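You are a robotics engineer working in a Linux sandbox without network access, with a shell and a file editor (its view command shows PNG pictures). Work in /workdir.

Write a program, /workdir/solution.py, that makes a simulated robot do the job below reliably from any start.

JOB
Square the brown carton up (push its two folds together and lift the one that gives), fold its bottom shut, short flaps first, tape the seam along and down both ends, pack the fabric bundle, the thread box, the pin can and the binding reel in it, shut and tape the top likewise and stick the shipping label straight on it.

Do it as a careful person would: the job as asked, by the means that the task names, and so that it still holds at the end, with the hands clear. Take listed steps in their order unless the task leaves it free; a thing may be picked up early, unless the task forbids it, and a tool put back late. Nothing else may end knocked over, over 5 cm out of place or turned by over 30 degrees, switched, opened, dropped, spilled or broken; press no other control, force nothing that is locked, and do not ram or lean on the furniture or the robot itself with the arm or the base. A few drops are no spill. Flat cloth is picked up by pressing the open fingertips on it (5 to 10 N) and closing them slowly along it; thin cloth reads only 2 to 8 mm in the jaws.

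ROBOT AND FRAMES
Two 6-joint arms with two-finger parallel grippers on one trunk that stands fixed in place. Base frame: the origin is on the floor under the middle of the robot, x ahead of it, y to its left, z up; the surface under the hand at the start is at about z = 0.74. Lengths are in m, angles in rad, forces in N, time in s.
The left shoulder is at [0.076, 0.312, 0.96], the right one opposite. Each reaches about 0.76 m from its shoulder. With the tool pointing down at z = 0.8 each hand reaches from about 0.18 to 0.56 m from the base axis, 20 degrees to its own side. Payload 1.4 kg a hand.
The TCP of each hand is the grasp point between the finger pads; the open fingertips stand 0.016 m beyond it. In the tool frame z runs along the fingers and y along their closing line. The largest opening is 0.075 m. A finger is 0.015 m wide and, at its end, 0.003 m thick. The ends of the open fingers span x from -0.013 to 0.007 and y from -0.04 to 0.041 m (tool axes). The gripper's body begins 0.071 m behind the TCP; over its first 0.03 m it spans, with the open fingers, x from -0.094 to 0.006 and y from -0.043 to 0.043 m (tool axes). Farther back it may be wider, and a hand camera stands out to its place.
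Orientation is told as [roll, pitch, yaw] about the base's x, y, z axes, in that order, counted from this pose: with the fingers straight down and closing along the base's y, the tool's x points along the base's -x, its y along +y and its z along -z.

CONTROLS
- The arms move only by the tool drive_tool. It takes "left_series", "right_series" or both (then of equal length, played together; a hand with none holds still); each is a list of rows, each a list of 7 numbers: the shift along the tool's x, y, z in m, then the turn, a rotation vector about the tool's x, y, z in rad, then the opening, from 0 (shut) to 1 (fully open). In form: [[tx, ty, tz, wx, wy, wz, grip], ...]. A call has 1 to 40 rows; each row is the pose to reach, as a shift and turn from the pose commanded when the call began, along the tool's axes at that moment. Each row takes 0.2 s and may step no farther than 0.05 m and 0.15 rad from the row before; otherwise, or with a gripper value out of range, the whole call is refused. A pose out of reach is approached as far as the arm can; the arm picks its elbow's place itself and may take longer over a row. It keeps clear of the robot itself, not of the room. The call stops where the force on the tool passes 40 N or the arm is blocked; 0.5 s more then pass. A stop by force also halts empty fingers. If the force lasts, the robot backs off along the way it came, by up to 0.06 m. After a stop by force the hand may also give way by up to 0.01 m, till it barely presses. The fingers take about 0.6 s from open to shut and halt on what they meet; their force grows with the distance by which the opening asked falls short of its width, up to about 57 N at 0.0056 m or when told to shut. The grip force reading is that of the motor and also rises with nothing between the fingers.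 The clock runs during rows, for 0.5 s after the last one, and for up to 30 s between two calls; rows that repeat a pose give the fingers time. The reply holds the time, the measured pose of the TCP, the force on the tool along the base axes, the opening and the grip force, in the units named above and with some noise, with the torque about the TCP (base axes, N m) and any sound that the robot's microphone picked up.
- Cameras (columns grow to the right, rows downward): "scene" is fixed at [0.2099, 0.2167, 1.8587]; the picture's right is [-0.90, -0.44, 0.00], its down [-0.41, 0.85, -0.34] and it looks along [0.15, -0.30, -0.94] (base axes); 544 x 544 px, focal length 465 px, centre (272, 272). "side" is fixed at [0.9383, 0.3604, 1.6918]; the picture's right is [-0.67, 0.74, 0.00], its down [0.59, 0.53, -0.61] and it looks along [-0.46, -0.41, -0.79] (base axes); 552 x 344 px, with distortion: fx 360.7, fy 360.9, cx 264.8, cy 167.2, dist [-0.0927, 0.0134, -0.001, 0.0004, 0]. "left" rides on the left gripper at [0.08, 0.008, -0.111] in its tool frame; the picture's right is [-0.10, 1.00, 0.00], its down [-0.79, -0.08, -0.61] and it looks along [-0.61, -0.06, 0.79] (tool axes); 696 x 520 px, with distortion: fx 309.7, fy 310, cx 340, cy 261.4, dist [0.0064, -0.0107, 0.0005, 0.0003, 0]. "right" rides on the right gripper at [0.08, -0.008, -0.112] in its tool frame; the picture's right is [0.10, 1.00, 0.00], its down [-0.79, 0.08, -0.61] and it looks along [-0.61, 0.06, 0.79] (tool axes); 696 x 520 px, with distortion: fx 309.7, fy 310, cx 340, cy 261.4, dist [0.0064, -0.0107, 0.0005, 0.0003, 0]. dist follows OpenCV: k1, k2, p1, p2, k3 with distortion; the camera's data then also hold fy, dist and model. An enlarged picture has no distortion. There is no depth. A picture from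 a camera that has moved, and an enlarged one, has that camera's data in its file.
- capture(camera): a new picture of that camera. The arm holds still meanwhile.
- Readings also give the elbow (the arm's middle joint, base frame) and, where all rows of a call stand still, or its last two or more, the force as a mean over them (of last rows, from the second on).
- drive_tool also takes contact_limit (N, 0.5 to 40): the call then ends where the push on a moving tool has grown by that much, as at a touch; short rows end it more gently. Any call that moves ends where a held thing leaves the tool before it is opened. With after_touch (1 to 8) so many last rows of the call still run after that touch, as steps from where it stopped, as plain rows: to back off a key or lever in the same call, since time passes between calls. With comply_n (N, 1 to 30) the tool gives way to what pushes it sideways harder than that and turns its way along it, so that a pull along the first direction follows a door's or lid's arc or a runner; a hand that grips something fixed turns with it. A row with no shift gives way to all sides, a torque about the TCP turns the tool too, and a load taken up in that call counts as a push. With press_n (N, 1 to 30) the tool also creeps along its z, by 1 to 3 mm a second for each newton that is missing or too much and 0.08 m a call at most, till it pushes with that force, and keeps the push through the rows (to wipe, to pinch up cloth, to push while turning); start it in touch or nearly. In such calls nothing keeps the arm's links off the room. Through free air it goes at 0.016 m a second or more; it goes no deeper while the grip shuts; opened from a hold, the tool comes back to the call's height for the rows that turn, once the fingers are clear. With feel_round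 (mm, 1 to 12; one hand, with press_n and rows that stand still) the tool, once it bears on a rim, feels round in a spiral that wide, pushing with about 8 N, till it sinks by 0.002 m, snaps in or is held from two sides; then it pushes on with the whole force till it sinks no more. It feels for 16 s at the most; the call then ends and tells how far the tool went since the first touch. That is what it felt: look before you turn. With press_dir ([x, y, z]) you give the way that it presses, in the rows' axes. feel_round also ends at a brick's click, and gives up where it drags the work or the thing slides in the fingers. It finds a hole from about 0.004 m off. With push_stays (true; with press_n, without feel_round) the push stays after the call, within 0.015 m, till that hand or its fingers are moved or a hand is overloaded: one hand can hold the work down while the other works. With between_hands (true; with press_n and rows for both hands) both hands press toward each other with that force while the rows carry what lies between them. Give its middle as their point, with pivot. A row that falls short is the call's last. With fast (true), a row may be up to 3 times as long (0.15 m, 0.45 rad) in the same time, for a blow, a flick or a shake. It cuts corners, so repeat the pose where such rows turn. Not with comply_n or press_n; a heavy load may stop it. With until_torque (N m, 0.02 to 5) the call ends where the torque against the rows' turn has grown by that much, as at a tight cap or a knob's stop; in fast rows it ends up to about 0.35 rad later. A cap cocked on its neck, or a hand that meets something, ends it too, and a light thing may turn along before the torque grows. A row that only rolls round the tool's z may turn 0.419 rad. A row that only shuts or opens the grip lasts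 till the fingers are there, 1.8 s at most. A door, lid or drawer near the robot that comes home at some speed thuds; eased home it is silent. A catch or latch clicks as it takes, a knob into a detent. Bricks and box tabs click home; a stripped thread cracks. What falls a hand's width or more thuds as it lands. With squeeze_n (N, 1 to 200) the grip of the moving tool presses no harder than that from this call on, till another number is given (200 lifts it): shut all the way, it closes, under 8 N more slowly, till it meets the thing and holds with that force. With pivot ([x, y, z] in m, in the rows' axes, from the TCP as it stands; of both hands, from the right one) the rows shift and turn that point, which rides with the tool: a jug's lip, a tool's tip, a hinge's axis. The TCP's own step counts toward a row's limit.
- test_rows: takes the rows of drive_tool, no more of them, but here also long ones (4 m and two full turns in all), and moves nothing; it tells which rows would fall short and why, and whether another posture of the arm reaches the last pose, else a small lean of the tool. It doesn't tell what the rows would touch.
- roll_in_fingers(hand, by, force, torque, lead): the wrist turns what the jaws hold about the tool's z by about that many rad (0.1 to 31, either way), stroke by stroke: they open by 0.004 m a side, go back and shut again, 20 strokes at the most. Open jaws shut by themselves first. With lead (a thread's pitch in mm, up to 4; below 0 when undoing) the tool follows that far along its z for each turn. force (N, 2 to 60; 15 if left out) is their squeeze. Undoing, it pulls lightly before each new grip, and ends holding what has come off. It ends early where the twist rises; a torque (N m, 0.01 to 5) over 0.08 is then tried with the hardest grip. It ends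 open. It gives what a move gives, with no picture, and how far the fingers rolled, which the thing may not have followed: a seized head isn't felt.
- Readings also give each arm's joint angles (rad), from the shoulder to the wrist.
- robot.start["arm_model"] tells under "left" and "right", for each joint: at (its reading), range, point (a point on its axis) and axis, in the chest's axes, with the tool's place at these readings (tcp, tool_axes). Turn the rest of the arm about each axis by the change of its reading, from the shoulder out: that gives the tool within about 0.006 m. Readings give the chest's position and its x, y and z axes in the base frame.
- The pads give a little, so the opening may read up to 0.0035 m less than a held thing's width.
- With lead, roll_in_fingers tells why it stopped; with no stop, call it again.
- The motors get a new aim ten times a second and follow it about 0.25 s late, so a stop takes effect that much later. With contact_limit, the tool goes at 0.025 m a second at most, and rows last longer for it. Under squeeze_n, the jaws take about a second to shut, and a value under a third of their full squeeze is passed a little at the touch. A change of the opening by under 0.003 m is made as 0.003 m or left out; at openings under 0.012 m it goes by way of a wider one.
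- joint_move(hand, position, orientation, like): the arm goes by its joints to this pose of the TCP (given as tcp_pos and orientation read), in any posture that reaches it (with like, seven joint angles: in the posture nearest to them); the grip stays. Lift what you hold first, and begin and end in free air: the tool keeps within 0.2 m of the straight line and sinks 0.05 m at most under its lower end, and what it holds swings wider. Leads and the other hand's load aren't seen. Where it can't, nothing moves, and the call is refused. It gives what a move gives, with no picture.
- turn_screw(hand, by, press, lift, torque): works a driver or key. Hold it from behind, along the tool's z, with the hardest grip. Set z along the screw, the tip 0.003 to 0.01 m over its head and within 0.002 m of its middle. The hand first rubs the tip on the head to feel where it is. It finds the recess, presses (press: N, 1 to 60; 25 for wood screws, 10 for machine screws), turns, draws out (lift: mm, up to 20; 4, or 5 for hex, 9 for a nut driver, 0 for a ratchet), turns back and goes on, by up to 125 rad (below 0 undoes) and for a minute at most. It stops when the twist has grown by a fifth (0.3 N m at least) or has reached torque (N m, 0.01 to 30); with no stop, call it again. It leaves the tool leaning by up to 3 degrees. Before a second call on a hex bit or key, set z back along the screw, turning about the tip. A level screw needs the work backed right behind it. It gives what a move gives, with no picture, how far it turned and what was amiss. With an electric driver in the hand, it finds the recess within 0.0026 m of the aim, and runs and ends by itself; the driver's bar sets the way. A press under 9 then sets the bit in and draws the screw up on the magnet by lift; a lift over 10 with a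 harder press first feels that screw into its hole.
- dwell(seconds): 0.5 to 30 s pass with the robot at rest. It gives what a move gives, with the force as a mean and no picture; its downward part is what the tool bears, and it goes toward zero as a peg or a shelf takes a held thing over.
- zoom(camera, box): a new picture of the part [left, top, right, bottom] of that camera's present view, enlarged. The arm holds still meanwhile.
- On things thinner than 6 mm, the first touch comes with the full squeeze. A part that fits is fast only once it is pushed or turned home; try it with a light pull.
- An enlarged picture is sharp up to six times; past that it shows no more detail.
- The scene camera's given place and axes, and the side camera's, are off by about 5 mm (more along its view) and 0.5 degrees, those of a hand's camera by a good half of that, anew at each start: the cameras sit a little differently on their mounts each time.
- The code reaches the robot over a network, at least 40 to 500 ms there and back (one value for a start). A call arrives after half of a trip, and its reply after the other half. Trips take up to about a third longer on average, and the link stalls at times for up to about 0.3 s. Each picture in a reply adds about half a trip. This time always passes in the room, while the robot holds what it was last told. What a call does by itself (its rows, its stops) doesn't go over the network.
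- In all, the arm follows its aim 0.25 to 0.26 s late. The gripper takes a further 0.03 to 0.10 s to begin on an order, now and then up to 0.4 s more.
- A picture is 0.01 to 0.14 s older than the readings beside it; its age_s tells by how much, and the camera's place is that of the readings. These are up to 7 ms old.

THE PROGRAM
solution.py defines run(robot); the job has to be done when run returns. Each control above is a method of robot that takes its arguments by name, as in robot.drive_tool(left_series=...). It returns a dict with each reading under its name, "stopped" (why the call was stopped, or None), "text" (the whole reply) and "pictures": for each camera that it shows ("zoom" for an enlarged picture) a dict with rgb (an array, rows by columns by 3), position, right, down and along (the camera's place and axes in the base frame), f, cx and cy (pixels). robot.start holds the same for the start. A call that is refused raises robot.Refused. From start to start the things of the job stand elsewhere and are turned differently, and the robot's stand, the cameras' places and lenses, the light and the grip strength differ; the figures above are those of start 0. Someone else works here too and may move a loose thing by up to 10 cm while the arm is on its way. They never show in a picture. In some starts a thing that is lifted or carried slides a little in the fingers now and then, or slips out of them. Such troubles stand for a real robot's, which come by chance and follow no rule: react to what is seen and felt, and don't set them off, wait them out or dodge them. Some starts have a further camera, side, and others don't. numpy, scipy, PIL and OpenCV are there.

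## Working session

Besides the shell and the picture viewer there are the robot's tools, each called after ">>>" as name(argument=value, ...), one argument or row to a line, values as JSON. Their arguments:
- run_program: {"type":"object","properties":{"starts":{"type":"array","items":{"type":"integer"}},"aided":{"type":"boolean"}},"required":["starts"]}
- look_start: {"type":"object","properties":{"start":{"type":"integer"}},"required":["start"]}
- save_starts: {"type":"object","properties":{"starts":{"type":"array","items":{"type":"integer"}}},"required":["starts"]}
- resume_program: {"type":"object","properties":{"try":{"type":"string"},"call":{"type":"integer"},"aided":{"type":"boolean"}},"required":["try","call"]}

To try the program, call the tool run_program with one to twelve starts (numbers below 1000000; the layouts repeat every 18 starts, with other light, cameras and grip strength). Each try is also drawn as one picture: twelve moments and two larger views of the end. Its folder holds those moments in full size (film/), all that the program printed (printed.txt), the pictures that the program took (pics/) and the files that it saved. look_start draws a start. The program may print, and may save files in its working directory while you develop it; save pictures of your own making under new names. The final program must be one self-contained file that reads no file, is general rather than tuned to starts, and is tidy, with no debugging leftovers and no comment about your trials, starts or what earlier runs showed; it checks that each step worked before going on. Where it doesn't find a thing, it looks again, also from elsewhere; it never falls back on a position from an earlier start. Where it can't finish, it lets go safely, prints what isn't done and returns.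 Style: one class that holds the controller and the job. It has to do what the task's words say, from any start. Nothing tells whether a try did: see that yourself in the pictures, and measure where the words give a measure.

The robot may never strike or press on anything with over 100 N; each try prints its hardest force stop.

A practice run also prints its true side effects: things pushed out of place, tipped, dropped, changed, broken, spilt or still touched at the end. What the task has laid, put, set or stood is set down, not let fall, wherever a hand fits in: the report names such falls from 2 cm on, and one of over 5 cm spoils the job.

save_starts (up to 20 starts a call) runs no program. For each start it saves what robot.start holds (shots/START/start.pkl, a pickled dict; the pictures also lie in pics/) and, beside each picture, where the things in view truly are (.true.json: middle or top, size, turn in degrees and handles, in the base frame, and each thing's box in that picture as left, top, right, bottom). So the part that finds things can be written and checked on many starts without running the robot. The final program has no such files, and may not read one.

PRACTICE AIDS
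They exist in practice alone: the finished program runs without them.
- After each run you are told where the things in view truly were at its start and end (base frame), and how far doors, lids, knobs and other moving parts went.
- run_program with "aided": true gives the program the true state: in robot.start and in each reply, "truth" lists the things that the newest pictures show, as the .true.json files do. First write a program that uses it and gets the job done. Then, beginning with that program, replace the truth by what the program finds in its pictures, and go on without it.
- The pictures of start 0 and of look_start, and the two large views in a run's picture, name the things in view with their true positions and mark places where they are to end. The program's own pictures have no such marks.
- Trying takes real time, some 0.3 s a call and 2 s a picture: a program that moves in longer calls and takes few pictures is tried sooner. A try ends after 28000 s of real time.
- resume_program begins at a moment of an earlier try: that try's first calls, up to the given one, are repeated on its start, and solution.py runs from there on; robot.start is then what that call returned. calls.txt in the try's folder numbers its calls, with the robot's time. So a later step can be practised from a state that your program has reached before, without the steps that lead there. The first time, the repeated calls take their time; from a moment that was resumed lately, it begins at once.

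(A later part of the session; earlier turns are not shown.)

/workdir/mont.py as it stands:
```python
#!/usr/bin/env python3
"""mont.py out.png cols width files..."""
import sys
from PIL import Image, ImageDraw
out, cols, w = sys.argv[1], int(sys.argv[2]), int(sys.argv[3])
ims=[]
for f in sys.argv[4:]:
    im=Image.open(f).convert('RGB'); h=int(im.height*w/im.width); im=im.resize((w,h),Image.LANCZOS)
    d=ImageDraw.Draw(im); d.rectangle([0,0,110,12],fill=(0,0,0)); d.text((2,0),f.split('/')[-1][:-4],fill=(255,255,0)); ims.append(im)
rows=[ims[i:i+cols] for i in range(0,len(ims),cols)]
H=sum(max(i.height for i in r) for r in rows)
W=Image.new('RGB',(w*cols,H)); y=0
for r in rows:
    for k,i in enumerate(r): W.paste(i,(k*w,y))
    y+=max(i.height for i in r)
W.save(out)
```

>>> run_program(
  starts=[312,313,314,315,316,317,318,319,320,321,322,323],
)

```text
start 312: the program ran to its end; ended at 1118 s after 496 calls; force stops 0; side effects: none; picture: runs/114_start312/film.png
truly, at the start (base frame, m): brown carton middle [0.505, 0.148, 0.742], turned -85.0 degrees; fabric bundle middle [0.358, 0.318, 0.756], turned -87.0 degrees; brown carton inside top [0.467, 0.145, 0.821], turned -85.0 degrees; thread box middle [0.486, 0.345, 0.755], turned -91.0 degrees; pin can middle [0.461, -0.346, 0.753], turned -111.0 degrees; binding reel middle [0.399, -0.196, 0.757], turned -11.0 degrees; shipping label middle [0.576, 0.357, 0.815], turned -85.0 degrees; brown carton back bottom flap middle [0.434, -0.014, 0.751], turned to 0.0 degrees (shut 90.0, open 0.0); brown carton right bottom flap middle [0.44, -0.037, 0.744], turned to -0.0 degrees (shut 90.0, open 0.0); brown carton back wall middle [0.517, -0.007, 0.751], turned to 178.0 degrees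 (shut 90.0, open 0.0); brown carton right wall middle [0.519, -0.031, 0.744], turned to 2.0 degrees (shut 90.0, open 0.0); brown carton front bottom flap middle [0.421, 0.142, 0.742], turned to 0.0 degrees (shut 90.0, open 0.0); brown carton left bottom flap middle [0.423, 0.166, 0.748], turned to 0.0 degrees (shut 90.0, open 0.0); brown carton right top flap middle [0.598, -0.024, 0.744], turned to -0.0 degrees (shut 90.0, open 0.0); brown carton back top flap middle [0.6, 0.0, 0.751], turned to 0.0 degrees (shut 90.0, open 0.0); brown carton left wall middle [0.503, 0.172, 0.748], turned to 2.0 degrees (shut 90.0, open 0.0)
truly, at the end (base frame, m): brown carton middle [0.53, 0.014, 0.785], turned -65.0 degrees; fabric bundle middle [0.476, 0.03, 0.763], turned 112.0 degrees; brown carton inside top [0.458, -0.019, 0.748], turned -65.0 degrees; thread box middle [0.419, 0.003, 0.762], turned 115.0 degrees; pin can middle [0.523, -0.058, 0.76], turned -88.0 degrees; binding reel middle [0.461, -0.07, 0.764], turned 40.0 degrees; shipping label middle [0.42, -0.027, 0.831], turned -155.0 degrees
truly, parts that move: brown carton back bottom flap turns from 90 (shut) to 0 (open) degrees: 0 at the start, -8 to 90.3 on the way, 90 at the end; brown carton right bottom flap turns from 90 (shut) to 0 (open) degrees: -0 at the start, -0 to 145.6 on the way, 89.7 at the end; brown carton back wall turns from 90 (shut) to 0 (open) degrees: 178 at the start, 45 to 178 on the way, 90.3 at the end; brown carton right wall turns from 90 (shut) to 0 (open) degrees: 2 at the start, 2 to 135 on the way, 89.7 at the end; brown carton front bottom flap turns from 90 (shut) to 0 (open) degrees: 0 at the start, -5.2 to 90.3 on the way, 90 at the end; brown carton left bottom flap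 turns from 90 (shut) to 0 (open) degrees: 0 at the start, 0 to 146.1 on the way, 89.7 at the end; brown carton right top flap turns from 90 (shut) to 0 (open) degrees: -0 at the start, -0.4 to 122.6 on the way, 89.9 at the end; brown carton back top flap turns from 90 (shut) to 0 (open) degrees: 0 at the start, -6.8 to 90.3 on the way, 90.2 at the end

start 313: the program ran to its end; ended at 1273 s after 491 calls; force stops 0; side effects: none; picture: runs/114_start313/film.png
truly, at the start (base frame, m): brown carton middle [0.461, 0.269, 0.742], turned -78.0 degrees; fabric bundle middle [0.33, 0.447, 0.756], turned -74.0 degrees; brown carton inside top [0.425, 0.262, 0.821], turned -78.0 degrees; thread box middle [0.419, 0.462, 0.755], turned -84.0 degrees; pin can middle [0.412, -0.06, 0.753], turned 99.0 degrees; binding reel middle [0.416, -0.18, 0.757], turned -67.0 degrees; shipping label middle [0.507, 0.485, 0.815], turned -78.0 degrees; brown carton back bottom flap middle [0.411, 0.1, 0.751], turned to 0.0 degrees (shut 90.0, open 0.0); brown carton right bottom flap middle [0.419, 0.077, 0.744], turned to -0.0 degrees (shut 90.0, open 0.0); brown carton back wall middle [0.493, 0.116, 0.751], turned to 178.0 degrees (shut 90.0, open 0.0); brown carton front bottom flap middle [0.38, 0.253, 0.742], turned to 0.0 degrees (shut 90.0, open 0.0); brown carton left bottom flap middle [0.379, 0.276, 0.748], turned to 0.0 degrees (shut 90.0, open 0.0); brown carton back top flap middle [0.574, 0.133, 0.751], turned to 0.0 degrees (shut 90.0, open 0.0); brown carton left wall middle [0.457, 0.292, 0.748], turned to 2.0 degrees (shut 90.0, open 0.0); label feeder middle [0.533, 0.49, 0.777], turned -78.0 degrees
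truly, at the end (base frame, m): brown carton middle [0.526, 0.048, 0.785], turned -37.0 degrees; fabric bundle middle [0.469, 0.041, 0.763], turned 142.0 degrees; brown carton inside top [0.478, -0.015, 0.748], turned -37.0 degrees; thread box middle [0.429, -0.009, 0.762], turned 142.0 degrees; pin can middle [0.551, -0.018, 0.76], turned 15.0 degrees; binding reel middle [0.502, -0.059, 0.764], turned 14.0 degrees; shipping label middle [0.507, 0.485, 0.815], turned -78.0 degrees; label feeder middle [0.533, 0.49, 0.777], turned -78.0 degrees; red tape gun middle [0.473, -0.341, 0.769], turned 55.0 degrees
truly, parts that move: brown carton back bottom flap turns from 90 (shut) to 0 (open) degrees: 0 at the start, -7.7 to 90.3 on the way, 90 at the end; brown carton right bottom flap turns from 90 (shut) to 0 (open) degrees: -0 at the start, -0.5 to 143 on the way, 89.7 at the end; brown carton back wall turns from 90 (shut) to 0 (open) degrees: 178 at the start, 45 to 178 on the way, 90.6 at the end; brown carton front bottom flap turns from 90 (shut) to 0 (open) degrees: 0 at the start, -4.6 to 90.3 on the way, 90 at the end; brown carton left bottom flap turns from 90 (shut) to 0 (open) degrees: 0 at the start, 0 to 146.8 on the way, 89.7 at the end; brown carton back top flap turns from 90 (shut) to 0 (open) degrees: 0 at the start, -4.2 to 90.3 on the way, 46.6 at the end; brown carton left wall turns from 90 (shut) to 0 (open) degrees: 2 at the start, 2 to 135 on the way, 89.4 at the end; brown carton left top flap turns from 90 (shut) to 0 (open) degrees: 0 at the start, -1.1 to 123.6 on the way, 87.2 at the end
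Trying again, as the jaws have missed the tape gun.
Trying again, as the jaws have missed the tape gun.
Trying again, as the jaws have missed the tape gun.
Stopped, as the jaws have missed the tape gun. Still to do: tape its top, stick the label on, put the tape gun back.

start 314: the program ran to its end; ended at 1207 s after 529 calls; force stops 1, the hardest at 40 N; side effects: none; picture: runs/114_start314/film.png
truly, at the start (base frame, m): brown carton middle [0.552, 0.139, 0.742], turned -111.0 degrees; fabric bundle middle [0.411, 0.405, 0.756], turned 69.0 degrees; brown carton inside top [0.516, 0.153, 0.821], turned -111.0 degrees; thread box middle [0.508, 0.41, 0.755], turned -86.0 degrees; pin can middle [0.408, -0.163, 0.753], turned 148.0 degrees; binding reel middle [0.402, -0.258, 0.757], turned -123.0 degrees; shipping label middle [0.597, 0.444, 0.815], turned -77.0 degrees; brown carton right bottom flap middle [0.412, 0.001, 0.744], turned to -0.0 degrees (shut 90.0, open 0.0); brown carton back bottom flap middle [0.417, 0.024, 0.751], turned to 0.0 degrees (shut 90.0, open 0.0); brown carton back wall middle [0.495, -0.006, 0.751], turned to 178.0 degrees (shut 90.0, open 0.0); brown carton front bottom flap middle [0.474, 0.169, 0.742], turned to 0.0 degrees (shut 90.0, open 0.0); brown carton back top flap middle [0.573, -0.036, 0.751], turned to 0.0 degrees (shut 90.0, open 0.0); brown carton left bottom flap middle [0.486, 0.19, 0.748], turned to 0.0 degrees (shut 90.0, open 0.0); brown carton left wall middle [0.56, 0.161, 0.748], turned to 2.0 degrees (shut 90.0, open 0.0); brown carton front top flap middle [0.629, 0.109, 0.742], turned to 0.0 degrees (shut 90.0, open 0.0)
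truly, at the end (base frame, m): brown carton middle [0.541, 0.011, 0.785], turned -68.0 degrees; fabric bundle middle [0.484, 0.035, 0.763], turned -72.0 degrees; brown carton inside top [0.466, -0.019, 0.748], turned -68.0 degrees; thread box middle [0.428, 0.012, 0.762], turned 109.0 degrees; pin can middle [0.528, -0.061, 0.76], turned 168.0 degrees; binding reel middle [0.463, -0.068, 0.764], turned -130.0 degrees; shipping label middle [0.429, -0.025, 0.831], turned -158.0 degrees
truly, parts that move: brown carton right bottom flap turns from 90 (shut) to 0 (open) degrees: -0 at the start, -0 to 90 on the way, 89.8 at the end; brown carton back bottom flap turns from 90 (shut) to 0 (open) degrees: 0 at the start, -7.8 to 90.3 on the way, 90 at the end; brown carton back wall turns from 90 (shut) to 0 (open) degrees: 178 at the start, 45 to 178 on the way, 90.3 at the end; brown carton front bottom flap turns from 90 (shut) to 0 (open) degrees: 0 at the start, -5.6 to 90.3 on the way, 90 at the end; brown carton back top flap turns from 90 (shut) to 0 (open) degrees: 0 at the start, -6.4 to 90.3 on the way, 90.2 at the end; brown carton left bottom flap turns from 90 (shut) to 0 (open) degrees: 0 at the start, 0 to 146 on the way, 89.7 at the end; brown carton left wall turns from 90 (shut) to 0 (open) degrees: 2 at the start, 2 to 135 on the way, 89.7 at the end; brown carton front top flap turns from 90 (shut) to 0 (open) degrees: 0 at the start, -12.5 to 90.3 on the way, 90.2 at the end
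Trying again, as a move was stopped in row 3 (right hand): the force on the tool passed its limit at 40 N (the readings are from after the stop); the commanded pose is now the measured one.

start 315: the program ran to its end; ended at 1206 s after 491 calls; force stops 0; side effects: none; picture: runs/114_start315/film.png
truly, at the start (base frame, m): brown carton middle [0.456, 0.074, 0.742], turned -90.0 degrees; fabric bundle middle [0.356, 0.354, 0.756], turned -99.0 degrees; brown carton inside top [0.418, 0.074, 0.821], turned -90.0 degrees; thread box middle [0.44, 0.332, 0.755], turned 73.0 degrees; pin can middle [0.331, -0.262, 0.753], turned -1.0 degrees; binding reel middle [0.333, -0.344, 0.757], turned -143.0 degrees; shipping label middle [0.543, 0.277, 0.815], turned -90.0 degrees; brown carton back bottom flap middle [0.374, -0.082, 0.751], turned to 0.0 degrees (shut 90.0, open 0.0); brown carton front bottom flap middle [0.373, 0.074, 0.742], turned to 0.0 degrees (shut 90.0, open 0.0); brown carton back wall middle [0.457, -0.082, 0.751], turned to 178.0 degrees (shut 90.0, open 0.0); brown carton left bottom flap middle [0.376, 0.097, 0.748], turned to 0.0 degrees (shut 90.0, open 0.0); brown carton left wall middle [0.456, 0.098, 0.748], turned to 2.0 degrees (shut 90.0, open 0.0); brown carton back top flap middle [0.541, -0.081, 0.751], turned to 0.0 degrees (shut 90.0, open 0.0); brown carton front top flap middle [0.539, 0.075, 0.742], turned to 0.0 degrees (shut 90.0, open 0.0); brown carton left top flap middle [0.535, 0.098, 0.748], turned to 0.0 degrees (shut 90.0, open 0.0); label feeder middle [0.569, 0.277, 0.777], turned -90.0 degrees
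truly, at the end (base frame, m): brown carton middle [0.531, -0.021, 0.785], turned -66.0 degrees; fabric bundle middle [0.482, -0.008, 0.763], turned 115.0 degrees; brown carton inside top [0.458, -0.053, 0.748], turned -66.0 degrees; thread box middle [0.416, -0.024, 0.762], turned -68.0 degrees; pin can middle [0.52, -0.09, 0.76], turned 126.0 degrees; binding reel middle [0.458, -0.1, 0.764], turned -31.0 degrees; shipping label middle [0.422, -0.062, 0.831], turned -156.0 degrees
truly, parts that move: brown carton back bottom flap turns from 90 (shut) to 0 (open) degrees: 0 at the start, -7.9 to 90.3 on the way, 90 at the end; brown carton front bottom flap turns from 90 (shut) to 0 (open) degrees: 0 at the start, -5.1 to 90.3 on the way, 90 at the end; brown carton back wall turns from 90 (shut) to 0 (open) degrees: 178 at the start, 45 to 178 on the way, 90.3 at the end; brown carton left bottom flap turns from 90 (shut) to 0 (open) degrees: 0 at the start, 0 to 145.4 on the way, 89.7 at the end; brown carton left wall turns from 90 (shut) to 0 (open) degrees: 2 at the start, 2 to 135 on the way, 89.7 at the end; brown carton back top flap turns from 90 (shut) to 0 (open) degrees: 0 at the start, -8 to 90.3 on the way, 90.2 at the end; brown carton front top flap turns from 90 (shut) to 0 (open) degrees: 0 at the start, -15 to 90.3 on the way, 90.2 at the end; brown carton left top flap turns from 90 (shut) to 0 (open) degrees: 0 at the start, -1.3 to 123.6 on the way, 89.9 at the end

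start 316: the program ran to its end; ended at 1233 s after 602 calls; force stops 0; side effects: none; picture: runs/114_start316/film.png
truly, at the start (base frame, m): brown carton middle [0.516, 0.256, 0.742], turned -86.0 degrees; fabric bundle middle [0.41, 0.45, 0.756], turned -82.0 degrees; brown carton inside top [0.478, 0.254, 0.821], turned -86.0 degrees; thread box middle [0.5, 0.453, 0.755], turned -92.0 degrees; pin can middle [0.399, -0.073, 0.753], turned 116.0 degrees; binding reel middle [0.435, -0.223, 0.757], turned -34.0 degrees; shipping label middle [0.591, 0.464, 0.815], turned -86.0 degrees
truly, at the end (base frame, m): brown carton middle [0.532, 0.066, 0.785], turned -67.0 degrees; fabric bundle middle [0.483, 0.083, 0.763], turned 112.0 degrees; brown carton inside top [0.459, 0.035, 0.748], turned -67.0 degrees; thread box middle [0.422, 0.06, 0.762], turned 114.0 degrees; pin can middle [0.518, 0.001, 0.76], turned 23.0 degrees; binding reel middle [0.458, -0.013, 0.764], turned -11.0 degrees; shipping label middle [0.424, 0.018, 0.831], turned -158.0 degrees
truly, parts that move: brown carton left bottom flap turns from 90 (shut) to 0 (open) degrees: 0 at the start, 0 to 147.3 on the way, 89.7 at the end; brown carton front bottom flap turns from 90 (shut) to 0 (open) degrees: 0 at the start, -3.8 to 90.3 on the way, 90 at the end; brown carton left wall turns from 90 (shut) to 0 (open) degrees: 2 at the start, 2 to 135 on the way, 89.5 at the end; brown carton back bottom flap turns from 90 (shut) to 0 (open) degrees: 0 at the start, -7.6 to 90.3 on the way, 90 at the end; brown carton left top flap turns from 90 (shut) to 0 (open) degrees: 0 at the start, -1.3 to 123.6 on the way, 89.9 at the end; brown carton front top flap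 turns from 90 (shut) to 0 (open) degrees: 0 at the start, -13 to 90.3 on the way, 90.2 at the end; brown carton right bottom flap turns from 90 (shut) to 0 (open) degrees: -0 at the start, -0.4 to 140.5 on the way, 89.8 at the end; brown carton back wall turns from 90 (shut) to 0 (open) degrees: 178 at the start, 45 to 178 on the way, 90.5 at the end
Trying again, as the fabric bundle is not seen where it was.
Trying again, as a thing has slipped out of the jaws.

start 317: the program ran to its end; ended at 1055 s after 526 calls; force stops 0; side effects: none; picture: runs/114_start317/film.png
truly, at the start (base frame, m): brown carton middle [0.536, 0.155, 0.742], turned -112.0 degrees; fabric bundle middle [0.29, 0.394, 0.756], turned 111.0 degrees; brown carton inside top [0.501, 0.169, 0.821], turned -112.0 degrees; thread box middle [0.337, 0.273, 0.755], turned -86.0 degrees; pin can middle [0.419, -0.115, 0.753], turned -60.0 degrees; binding reel middle [0.475, -0.225, 0.757], turned -65.0 degrees; shipping label middle [0.479, 0.455, 0.815], turned -91.0 degrees; brown carton left bottom flap middle [0.471, 0.206, 0.748], turned to 0.0 degrees (shut 90.0, open 0.0); brown carton front bottom flap middle [0.458, 0.186, 0.742], turned to 0.0 degrees (shut 90.0, open 0.0); label feeder middle [0.505, 0.454, 0.777], turned -91.0 degrees; brown carton left wall middle [0.544, 0.177, 0.748], turned to 2.0 degrees (shut 90.0, open 0.0); brown carton back bottom flap middle [0.4, 0.041, 0.751], turned to 0.0 degrees (shut 90.0, open 0.0); brown carton right bottom flap middle [0.395, 0.018, 0.744], turned to -0.0 degrees (shut 90.0, open 0.0); brown carton left top flap middle [0.618, 0.147, 0.748], turned to 0.0 degrees (shut 90.0, open 0.0); brown carton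 front top flap middle [0.613, 0.124, 0.742], turned to 0.0 degrees (shut 90.0, open 0.0); brown carton back wall middle [0.477, 0.01, 0.751], turned to 178.0 degrees (shut 90.0, open 0.0)
truly, at the end (base frame, m): brown carton middle [0.536, 0.043, 0.785], turned -67.0 degrees; fabric bundle middle [0.481, 0.06, 0.763], turned -69.0 degrees; brown carton inside top [0.463, 0.011, 0.748], turned -67.0 degrees; thread box middle [0.424, 0.039, 0.762], turned 113.0 degrees; pin can middle [0.528, -0.029, 0.76], turned -6.0 degrees; binding reel middle [0.468, -0.039, 0.764], turned 139.0 degrees; shipping label middle [0.43, -0.004, 0.831], turned -157.0 degrees; label feeder middle [0.504, 0.454, 0.777], turned -91.0 degrees
truly, parts that move: brown carton left bottom flap turns from 90 (shut) to 0 (open) degrees: 0 at the start, 0 to 146.9 on the way, 89.7 at the end; brown carton front bottom flap turns from 90 (shut) to 0 (open) degrees: 0 at the start, -4.8 to 90.3 on the way, 90 at the end; brown carton left wall turns from 90 (shut) to 0 (open) degrees: 2 at the start, 2 to 135 on the way, 89.8 at the end; brown carton back bottom flap turns from 90 (shut) to 0 (open) degrees: 0 at the start, -7.9 to 90.3 on the way, 90 at the end; brown carton right bottom flap turns from 90 (shut) to 0 (open) degrees: -0 at the start, -0 to 143.9 on the way, 89.7 at the end; brown carton left top flap turns from 90 (shut) to 0 (open) degrees: 0 at the start, -1.1 to 123.6 on the way, 89.8 at the end; brown carton front top flap turns from 90 (shut) to 0 (open) degrees: 0 at the start, -12.9 to 90.3 on the way, 90.1 at the end; brown carton back wall turns from 90 (shut) to 0 (open) degrees: 178 at the start, 45 to 178 on the way, 90.2 at the end
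Trying again, as the fabric bundle is not seen where it was.

start 318: the program ran to its end; ended at 1067 s after 505 calls; force stops 0; side effects: none; picture: runs/114_start318/film.png
truly, at the start (base frame, m): brown carton middle [0.529, 0.113, 0.742], turned -92.0 degrees; fabric bundle middle [0.444, 0.317, 0.756], turned -88.0 degrees; brown carton inside top [0.491, 0.115, 0.821], turned -92.0 degrees; thread box middle [0.534, 0.31, 0.755], turned -98.0 degrees; pin can middle [0.394, -0.25, 0.753], turned -139.0 degrees; binding reel middle [0.389, -0.336, 0.757], turned 57.0 degrees; shipping label middle [0.625, 0.311, 0.815], turned -92.0 degrees; brown carton back bottom flap middle [0.439, -0.039, 0.751], turned to 0.0 degrees (shut 90.0, open 0.0); brown carton right bottom flap middle [0.442, -0.063, 0.744], turned to -0.0 degrees (shut 90.0, open 0.0); brown carton back wall middle [0.522, -0.043, 0.751], turned to 178.0 degrees (shut 90.0, open 0.0); brown carton front bottom flap middle [0.445, 0.117, 0.742], turned to 0.0 degrees (shut 90.0, open 0.0); brown carton left bottom flap middle [0.45, 0.14, 0.748], turned to 0.0 degrees (shut 90.0, open 0.0); brown carton left wall middle [0.53, 0.137, 0.748], turned to 2.0 degrees (shut 90.0, open 0.0); brown carton back top flap middle [0.605, -0.046, 0.751], turned to 0.0 degrees (shut 90.0, open 0.0)
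truly, at the end (base frame, m): brown carton middle [0.523, 0.014, 0.785], turned -67.0 degrees; fabric bundle middle [0.477, 0.029, 0.763], turned 111.0 degrees; brown carton inside top [0.45, -0.018, 0.748], turned -67.0 degrees; thread box middle [0.413, 0.011, 0.762], turned 112.0 degrees; pin can middle [0.514, -0.06, 0.76], turned 65.0 degrees; binding reel middle [0.451, -0.069, 0.764], turned 169.0 degrees; shipping label middle [0.413, -0.027, 0.831], turned -156.0 degrees
truly, parts that move: brown carton back bottom flap turns from 90 (shut) to 0 (open) degrees: 0 at the start, -7.3 to 90.3 on the way, 90 at the end; brown carton right bottom flap turns from 90 (shut) to 0 (open) degrees: -0 at the start, -0 to 111.1 on the way, 89.9 at the end; brown carton back wall turns from 90 (shut) to 0 (open) degrees: 178 at the start, 45 to 178 on the way, 90.4 at the end; brown carton front bottom flap turns from 90 (shut) to 0 (open) degrees: 0 at the start, -3.7 to 90.3 on the way, 90 at the end; brown carton left bottom flap turns from 90 (shut) to 0 (open) degrees: 0 at the start, 0 to 144.6 on the way, 89.7 at the end; brown carton left wall turns from 90 (shut) to 0 (open) degrees: 2 at the start, 2 to 135 on the way, 89.6 at the end; brown carton back top flap turns from 90 (shut) to 0 (open) degrees: 0 at the start, -6.3 to 90.3 on the way, 90.2 at the end; brown carton left top flap turns from 90 (shut) to 0 (open) degrees: 0 at the start, -1.3 to 123.6 on the way, 89.9 at the end

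start 319: the program ran to its end; ended at 1047 s after 518 calls; force stops 0; side effects: none; picture: runs/114_start319/film.png
truly, at the start (base frame, m): brown carton middle [0.491, -0.038, 0.742], turned -88.0 degrees; fabric bundle middle [0.422, 0.315, 0.756], turned -84.0 degrees; brown carton inside top [0.454, -0.039, 0.821], turned -88.0 degrees; thread box middle [0.502, 0.276, 0.755], turned -89.0 degrees; pin can middle [0.34, -0.222, 0.753], turned -51.0 degrees; binding reel middle [0.329, -0.363, 0.757], turned 93.0 degrees; shipping label middle [0.608, 0.281, 0.815], turned -102.0 degrees; brown carton front bottom flap middle [0.408, -0.041, 0.742], turned to 0.0 degrees (shut 90.0, open 0.0); brown carton left bottom flap middle [0.411, -0.017, 0.748], turned to 0.0 degrees (shut 90.0, open 0.0); brown carton back bottom flap middle [0.414, -0.197, 0.751], turned to 0.0 degrees (shut 90.0, open 0.0); brown carton left wall middle [0.49, -0.014, 0.748], turned to 2.0 degrees (shut 90.0, open 0.0); brown carton back wall middle [0.498, -0.193, 0.751], turned to 178.0 degrees (shut 90.0, open 0.0); brown carton left top flap middle [0.57, -0.011, 0.748], turned to 0.0 degrees (shut 90.0, open 0.0); brown carton front top flap middle [0.575, -0.034, 0.742], turned to 0.0 degrees (shut 90.0, open 0.0); brown carton back top flap middle [0.581, -0.19, 0.751], turned to 0.0 degrees (shut 90.0, open 0.0)
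truly, at the end (base frame, m): brown carton middle [0.536, 0.012, 0.785], turned -68.0 degrees; brown carton inside top [0.462, -0.018, 0.748], turned -68.0 degrees; thread box middle [0.43, 0.008, 0.762], turned 114.0 degrees; pin can middle [0.523, -0.055, 0.76], turned -61.0 degrees; binding reel middle [0.462, -0.072, 0.764], turned -155.0 degrees; shipping label middle [0.43, -0.035, 0.831], turned -157.0 degrees
truly, parts that move: brown carton front bottom flap turns from 90 (shut) to 0 (open) degrees: 0 at the start, -5.6 to 90.3 on the way, 90 at the end; brown carton left bottom flap turns from 90 (shut) to 0 (open) degrees: 0 at the start, -0.8 to 143.6 on the way, 89.7 at the end; brown carton back bottom flap turns from 90 (shut) to 0 (open) degrees: 0 at the start, -6.8 to 90.3 on the way, 90 at the end; brown carton left wall turns from 90 (shut) to 0 (open) degrees: 2 at the start, 2 to 135 on the way, 89.6 at the end; brown carton back wall turns from 90 (shut) to 0 (open) degrees: 178 at the start, 45 to 178 on the way, 90.4 at the end; brown carton left top flap turns from 90 (shut) to 0 (open) degrees: 0 at the start, -1.1 to 123.6 on the way, 89.9 at the end; brown carton front top flap turns from 90 (shut) to 0 (open) degrees: 0 at the start, -13.6 to 90.3 on the way, 90.2 at the end; brown carton back top flap turns from 90 (shut) to 0 (open) degrees: 0 at the start, -6.9 to 90.3 on the way, 90.2 at the end

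start 320: the program ran to its end; ended at 1236 s after 512 calls; force stops 0; side effects: none; picture: runs/114_start320/film.png
truly, at the start (base frame, m): brown carton middle [0.516, 0.067, 0.742], turned -67.0 degrees; fabric bundle middle [0.509, 0.45, 0.756], turned 23.0 degrees; brown carton inside top [0.481, 0.053, 0.821], turned -67.0 degrees; thread box middle [0.574, 0.257, 0.755], turned -94.0 degrees; pin can middle [0.399, -0.131, 0.753], turned 34.0 degrees; binding reel middle [0.38, -0.292, 0.757], turned -103.0 degrees; shipping label middle [0.696, 0.252, 0.815], turned -69.0 degrees; brown carton left bottom flap middle [0.433, 0.059, 0.748], turned to 0.0 degrees (shut 90.0, open 0.0); brown carton front bottom flap middle [0.439, 0.035, 0.742], turned to 0.0 degrees (shut 90.0, open 0.0); brown carton left wall middle [0.507, 0.089, 0.748], turned to 2.0 degrees (shut 90.0, open 0.0); brown carton back bottom flap middle [0.499, -0.109, 0.751], turned to 0.0 degrees (shut 90.0, open 0.0); brown carton left top flap middle [0.58, 0.12, 0.748], turned to 0.0 degrees (shut 90.0, open 0.0); brown carton right bottom flap middle [0.511, -0.129, 0.744], turned to -0.0 degrees (shut 90.0, open 0.0); brown carton front top flap middle [0.593, 0.099, 0.742], turned to 0.0 degrees (shut 90.0, open 0.0); brown carton back wall middle [0.576, -0.077, 0.751], turned to 178.0 degrees (shut 90.0, open 0.0); label feeder middle [0.72, 0.262, 0.777], turned -69.0 degrees
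truly, at the end (base frame, m): brown carton middle [0.526, 0.01, 0.785], turned -66.0 degrees; fabric bundle middle [0.472, 0.028, 0.763], turned -67.0 degrees; brown carton inside top [0.453, -0.022, 0.748], turned -66.0 degrees; thread box middle [0.417, 0.005, 0.762], turned -65.0 degrees; pin can middle [0.513, -0.066, 0.76], turned -31.0 degrees; binding reel middle [0.453, -0.074, 0.764], turned 9.0 degrees; shipping label middle [0.415, -0.029, 0.831], turned -156.0 degrees
truly, parts that move: brown carton left bottom flap turns from 90 (shut) to 0 (open) degrees: 0 at the start, 0 to 146.8 on the way, 89.7 at the end; brown carton front bottom flap turns from 90 (shut) to 0 (open) degrees: 0 at the start, -4.1 to 90.3 on the way, 90 at the end; brown carton left wall turns from 90 (shut) to 0 (open) degrees: 2 at the start, 2 to 135 on the way, 89.5 at the end; brown carton back bottom flap turns from 90 (shut) to 0 (open) degrees: 0 at the start, -7.5 to 90.3 on the way, 90 at the end; brown carton left top flap turns from 90 (shut) to 0 (open) degrees: 0 at the start, -1.3 to 123.6 on the way, 89.9 at the end; brown carton right bottom flap turns from 90 (shut) to 0 (open) degrees: -0 at the start, -1.1 to 141.4 on the way, 89.9 at the end; brown carton front top flap turns from 90 (shut) to 0 (open) degrees: 0 at the start, -12.8 to 90.3 on the way, 90.2 at the end; brown carton back wall turns from 90 (shut) to 0 (open) degrees: 178 at the start, 45 to 178 on the way, 90.5 at the end

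start 321: the program ran to its end; ended at 1108 s after 499 calls; force stops 0; side effects: none; picture: runs/114_start321/film.png
truly, at the start (base frame, m): brown carton middle [0.459, -0.006, 0.742], turned -102.0 degrees; fabric bundle middle [0.628, 0.018, 0.756], turned 80.0 degrees; brown carton inside top [0.422, 0.002, 0.821], turned -102.0 degrees; thread box middle [0.497, 0.188, 0.755], turned -108.0 degrees; pin can middle [0.3, -0.307, 0.753], turned -102.0 degrees; binding reel middle [0.244, -0.455, 0.757], turned 177.0 degrees; shipping label middle [0.587, 0.174, 0.815], turned -102.0 degrees; brown carton back bottom flap middle [0.345, -0.141, 0.751], turned to 0.0 degrees (shut 90.0, open 0.0); brown carton back wall middle [0.427, -0.158, 0.751], turned to 178.0 degrees (shut 90.0, open 0.0); brown carton back top flap middle [0.508, -0.175, 0.751], turned to 0.0 degrees (shut 90.0, open 0.0); brown carton front bottom flap middle [0.378, 0.012, 0.742], turned to 0.0 degrees (shut 90.0, open 0.0); brown carton left bottom flap middle [0.386, 0.034, 0.748], turned to 0.0 degrees (shut 90.0, open 0.0); brown carton left wall middle [0.464, 0.018, 0.748], turned to 2.0 degrees (shut 90.0, open 0.0); brown carton front top flap middle [0.541, -0.023, 0.742], turned to 0.0 degrees (shut 90.0, open 0.0); brown carton left top flap middle [0.542, 0.001, 0.748], turned to 0.0 degrees (shut 90.0, open 0.0); red tape gun middle [0.508, -0.398, 0.769], turned -2.0 degrees
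truly, at the end (base frame, m): brown carton middle [0.534, -0.073, 0.785], turned -67.0 degrees; fabric bundle middle [0.481, -0.061, 0.763], turned -69.0 degrees; brown carton inside top [0.461, -0.105, 0.748], turned -67.0 degrees; thread box middle [0.423, -0.076, 0.762], turned 111.0 degrees; pin can middle [0.521, -0.146, 0.76], turned -87.0 degrees; binding reel middle [0.46, -0.16, 0.764], turned -101.0 degrees; shipping label middle [0.424, -0.114, 0.831], turned -157.0 degrees
truly, parts that move: brown carton back bottom flap turns from 90 (shut) to 0 (open) degrees: 0 at the start, -7.6 to 90.3 on the way, 90 at the end; brown carton back wall turns from 90 (shut) to 0 (open) degrees: 178 at the start, 45 to 178 on the way, 90.3 at the end; brown carton back top flap turns from 90 (shut) to 0 (open) degrees: 0 at the start, -7.7 to 90.3 on the way, 90.2 at the end; brown carton front bottom flap turns from 90 (shut) to 0 (open) degrees: 0 at the start, -5.3 to 90.3 on the way, 90 at the end; brown carton left bottom flap turns from 90 (shut) to 0 (open) degrees: 0 at the start, 0 to 144.5 on the way, 89.7 at the end; brown carton left wall turns from 90 (shut) to 0 (open) degrees: 2 at the start, 2 to 135 on the way, 89.7 at the end; brown carton front top flap turns from 90 (shut) to 0 (open) degrees: 0 at the start, -12.7 to 90.3 on the way, 90.2 at the end; brown carton left top flap turns from 90 (shut) to 0 (open) degrees: 0 at the start, -2.6 to 121.7 on the way, 89.9 at the end

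start 322: the program ran to its end; ended at 1081 s after 505 calls; force stops 0; side effects: none; picture: runs/114_start322/film.png
truly, at the start (base frame, m): brown carton middle [0.484, 0.08, 0.742], turned -98.0 degrees; fabric bundle middle [0.419, 0.29, 0.756], turned -94.0 degrees; brown carton inside top [0.447, 0.085, 0.821], turned -98.0 degrees; thread box middle [0.508, 0.275, 0.755], turned -104.0 degrees; pin can middle [0.347, -0.233, 0.753], turned -98.0 degrees; binding reel middle [0.34, -0.339, 0.757], turned -108.0 degrees; shipping label middle [0.599, 0.268, 0.815], turned -98.0 degrees; brown carton back bottom flap middle [0.38, -0.064, 0.751], turned to 0.0 degrees (shut 90.0, open 0.0); brown carton back wall middle [0.462, -0.075, 0.751], turned to 178.0 degrees (shut 90.0, open 0.0); brown carton front bottom flap middle [0.401, 0.091, 0.742], turned to 0.0 degrees (shut 90.0, open 0.0); brown carton back top flap middle [0.545, -0.086, 0.751], turned to 0.0 degrees (shut 90.0, open 0.0); brown carton left bottom flap middle [0.408, 0.114, 0.748], turned to 0.0 degrees (shut 90.0, open 0.0); brown carton left wall middle [0.487, 0.103, 0.748], turned to 2.0 degrees (shut 90.0, open 0.0); brown carton front top flap middle [0.566, 0.068, 0.742], turned to 0.0 degrees (shut 90.0, open 0.0); red tape gun middle [0.56, -0.309, 0.769], turned 2.0 degrees; brown carton left top flap middle [0.566, 0.092, 0.748], turned to 0.0 degrees (shut 90.0, open 0.0)
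truly, at the end (base frame, m): brown carton middle [0.521, -0.001, 0.785], turned -66.0 degrees; fabric bundle middle [0.462, 0.017, 0.763], turned 115.0 degrees; brown carton inside top [0.447, -0.033, 0.748], turned -66.0 degrees; thread box middle [0.407, -0.007, 0.762], turned -66.0 degrees; pin can middle [0.514, -0.067, 0.76], turned -104.0 degrees; binding reel middle [0.453, -0.081, 0.764], turned 8.0 degrees; shipping label middle [0.413, -0.046, 0.831], turned -157.0 degrees
truly, parts that move: brown carton back bottom flap turns from 90 (shut) to 0 (open) degrees: 0 at the start, -7.5 to 90.3 on the way, 90 at the end; brown carton back wall turns from 90 (shut) to 0 (open) degrees: 178 at the start, 45 to 178 on the way, 90.3 at the end; brown carton front bottom flap turns from 90 (shut) to 0 (open) degrees: 0 at the start, -3.9 to 90.3 on the way, 90 at the end; brown carton back top flap turns from 90 (shut) to 0 (open) degrees: 0 at the start, -6.4 to 90.3 on the way, 90.2 at the end; brown carton left bottom flap turns from 90 (shut) to 0 (open) degrees: 0 at the start, 0 to 144.6 on the way, 89.7 at the end; brown carton left wall turns from 90 (shut) to 0 (open) degrees: 2 at the start, 2 to 135 on the way, 89.7 at the end; brown carton front top flap turns from 90 (shut) to 0 (open) degrees: 0 at the start, -15.1 to 90.3 on the way, 90.2 at the end; brown carton left top flap turns from 90 (shut) to 0 (open) degrees: 0 at the start, -1.3 to 123.6 on the way, 89.9 at the end

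start 323: the program ran to its end; ended at 1189 s after 512 calls; force stops 0; side effects: none; picture: runs/114_start323/film.png
truly, at the start (base frame, m): brown carton middle [0.473, 0.062, 0.742], turned -107.0 degrees; fabric bundle middle [0.392, 0.315, 0.756], turned -156.0 degrees; brown carton inside top [0.437, 0.074, 0.821], turned -107.0 degrees; thread box middle [0.502, 0.271, 0.755], turned -95.0 degrees; pin can middle [0.314, -0.215, 0.753], turned -69.0 degrees; binding reel middle [0.297, -0.307, 0.757], turned -115.0 degrees; shipping label middle [0.596, 0.237, 0.815], turned -97.0 degrees; brown carton back bottom flap middle [0.347, -0.062, 0.751], turned to 0.0 degrees (shut 90.0, open 0.0); brown carton back wall middle [0.427, -0.087, 0.751], turned to 178.0 degrees (shut 90.0, open 0.0); brown carton left bottom flap middle [0.404, 0.108, 0.748], turned to 0.0 degrees (shut 90.0, open 0.0); brown carton front bottom flap middle [0.393, 0.087, 0.742], turned to 0.0 degrees (shut 90.0, open 0.0); brown carton back top flap middle [0.506, -0.111, 0.751], turned to 0.0 degrees (shut 90.0, open 0.0); brown carton left wall middle [0.48, 0.085, 0.748], turned to 2.0 degrees (shut 90.0, open 0.0); label feeder middle [0.622, 0.234, 0.777], turned -97.0 degrees; brown carton front top flap middle [0.552, 0.038, 0.742], turned to 0.0 degrees (shut 90.0, open 0.0); brown carton left top flap middle [0.556, 0.061, 0.748], turned to 0.0 degrees (shut 90.0, open 0.0)
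truly, at the end (base frame, m): brown carton middle [0.53, -0.016, 0.785], turned -66.0 degrees; fabric bundle middle [0.477, -0.002, 0.763], turned 111.0 degrees; brown carton inside top [0.457, -0.048, 0.748], turned -66.0 degrees; thread box middle [0.418, -0.022, 0.762], turned 111.0 degrees; pin can middle [0.52, -0.091, 0.76], turned 41.0 degrees; binding reel middle [0.46, -0.1, 0.764], turned -94.0 degrees; shipping label middle [0.419, -0.058, 0.831], turned -157.0 degrees
truly, parts that move: brown carton back bottom flap turns from 90 (shut) to 0 (open) degrees: 0 at the start, -7.1 to 90.3 on the way, 90 at the end; brown carton back wall turns from 90 (shut) to 0 (open) degrees: 178 at the start, 45 to 178 on the way, 90.3 at the end; brown carton left bottom flap turns from 90 (shut) to 0 (open) degrees: 0 at the start, 0 to 146.7 on the way, 89.7 at the end; brown carton front bottom flap turns from 90 (shut) to 0 (open) degrees: 0 at the start, -4.1 to 90.3 on the way, 90 at the end; brown carton back top flap turns from 90 (shut) to 0 (open) degrees: 0 at the start, -7.3 to 90.3 on the way, 90.2 at the end; brown carton left wall turns from 90 (shut) to 0 (open) degrees: 2 at the start, 2 to 135 on the way, 89.7 at the end; brown carton front top flap turns from 90 (shut) to 0 (open) degrees: 0 at the start, -14.2 to 90.3 on the way, 90.2 at the end; brown carton left top flap turns from 90 (shut) to 0 (open) degrees: 0 at the start, -1.4 to 123.6 on the way, 89.9 at the end
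Trying again, as a thing has slipped out of the jaws.
```

```bash
cd /workdir && P=runs/114_start313/pics; ls $P/*right.png | tail -9 | xargs -n1 basename | tr '\n' ' '; R=($(ls $P/*right.png | tail -4)); Z=(); for r in ${R[@]}; do n=$(basename $r | cut -c1-3); Z+=($(ls $P/*zoom.png | awk -v n=$n -F/ 'substr($NF,1,3)<n' | tail -1)); done; python3 mont.py v/m.png 4 330 ${Z[@]} ${R[@]}; tail -30 runs/114_start313/calls.txt | awk '{printf "%s:%s:%s ",$1,$2,substr($4,1,2)}'
```

```text
104_right.png 275_right.png 283_right.png 400_right.png 416_right.png 498_right.png 514_right.png 527_right.png 543_right.png 462:1201.2:dr 463:1206.7:dr 464:1207.0:zo 465:1207.8:zo 466:1208.3:zo 467:1208.8:zo 468:1209.3:zo 469:1211.8:zo 470:1223.7:dr 471:1224.0:ca 472:1227.2:dr 473:1228.6:dr 474:1230.2:dr 475:1231.8:dr 476:1237.3:dr 477:1237.7:zo 478:1238.3:zo 479:1238.8:zo 480:1239.3:zo 481:1239.8:zo 482:1242.1:zo 483:1244.5:zo 484:1246.9:zo 485:1259.2:dr 486:1259.5:ca 487:1262.7:dr 488:1264.1:dr 489:1265.7:dr 490:1267.4:dr 491:1273.0:dr 
```

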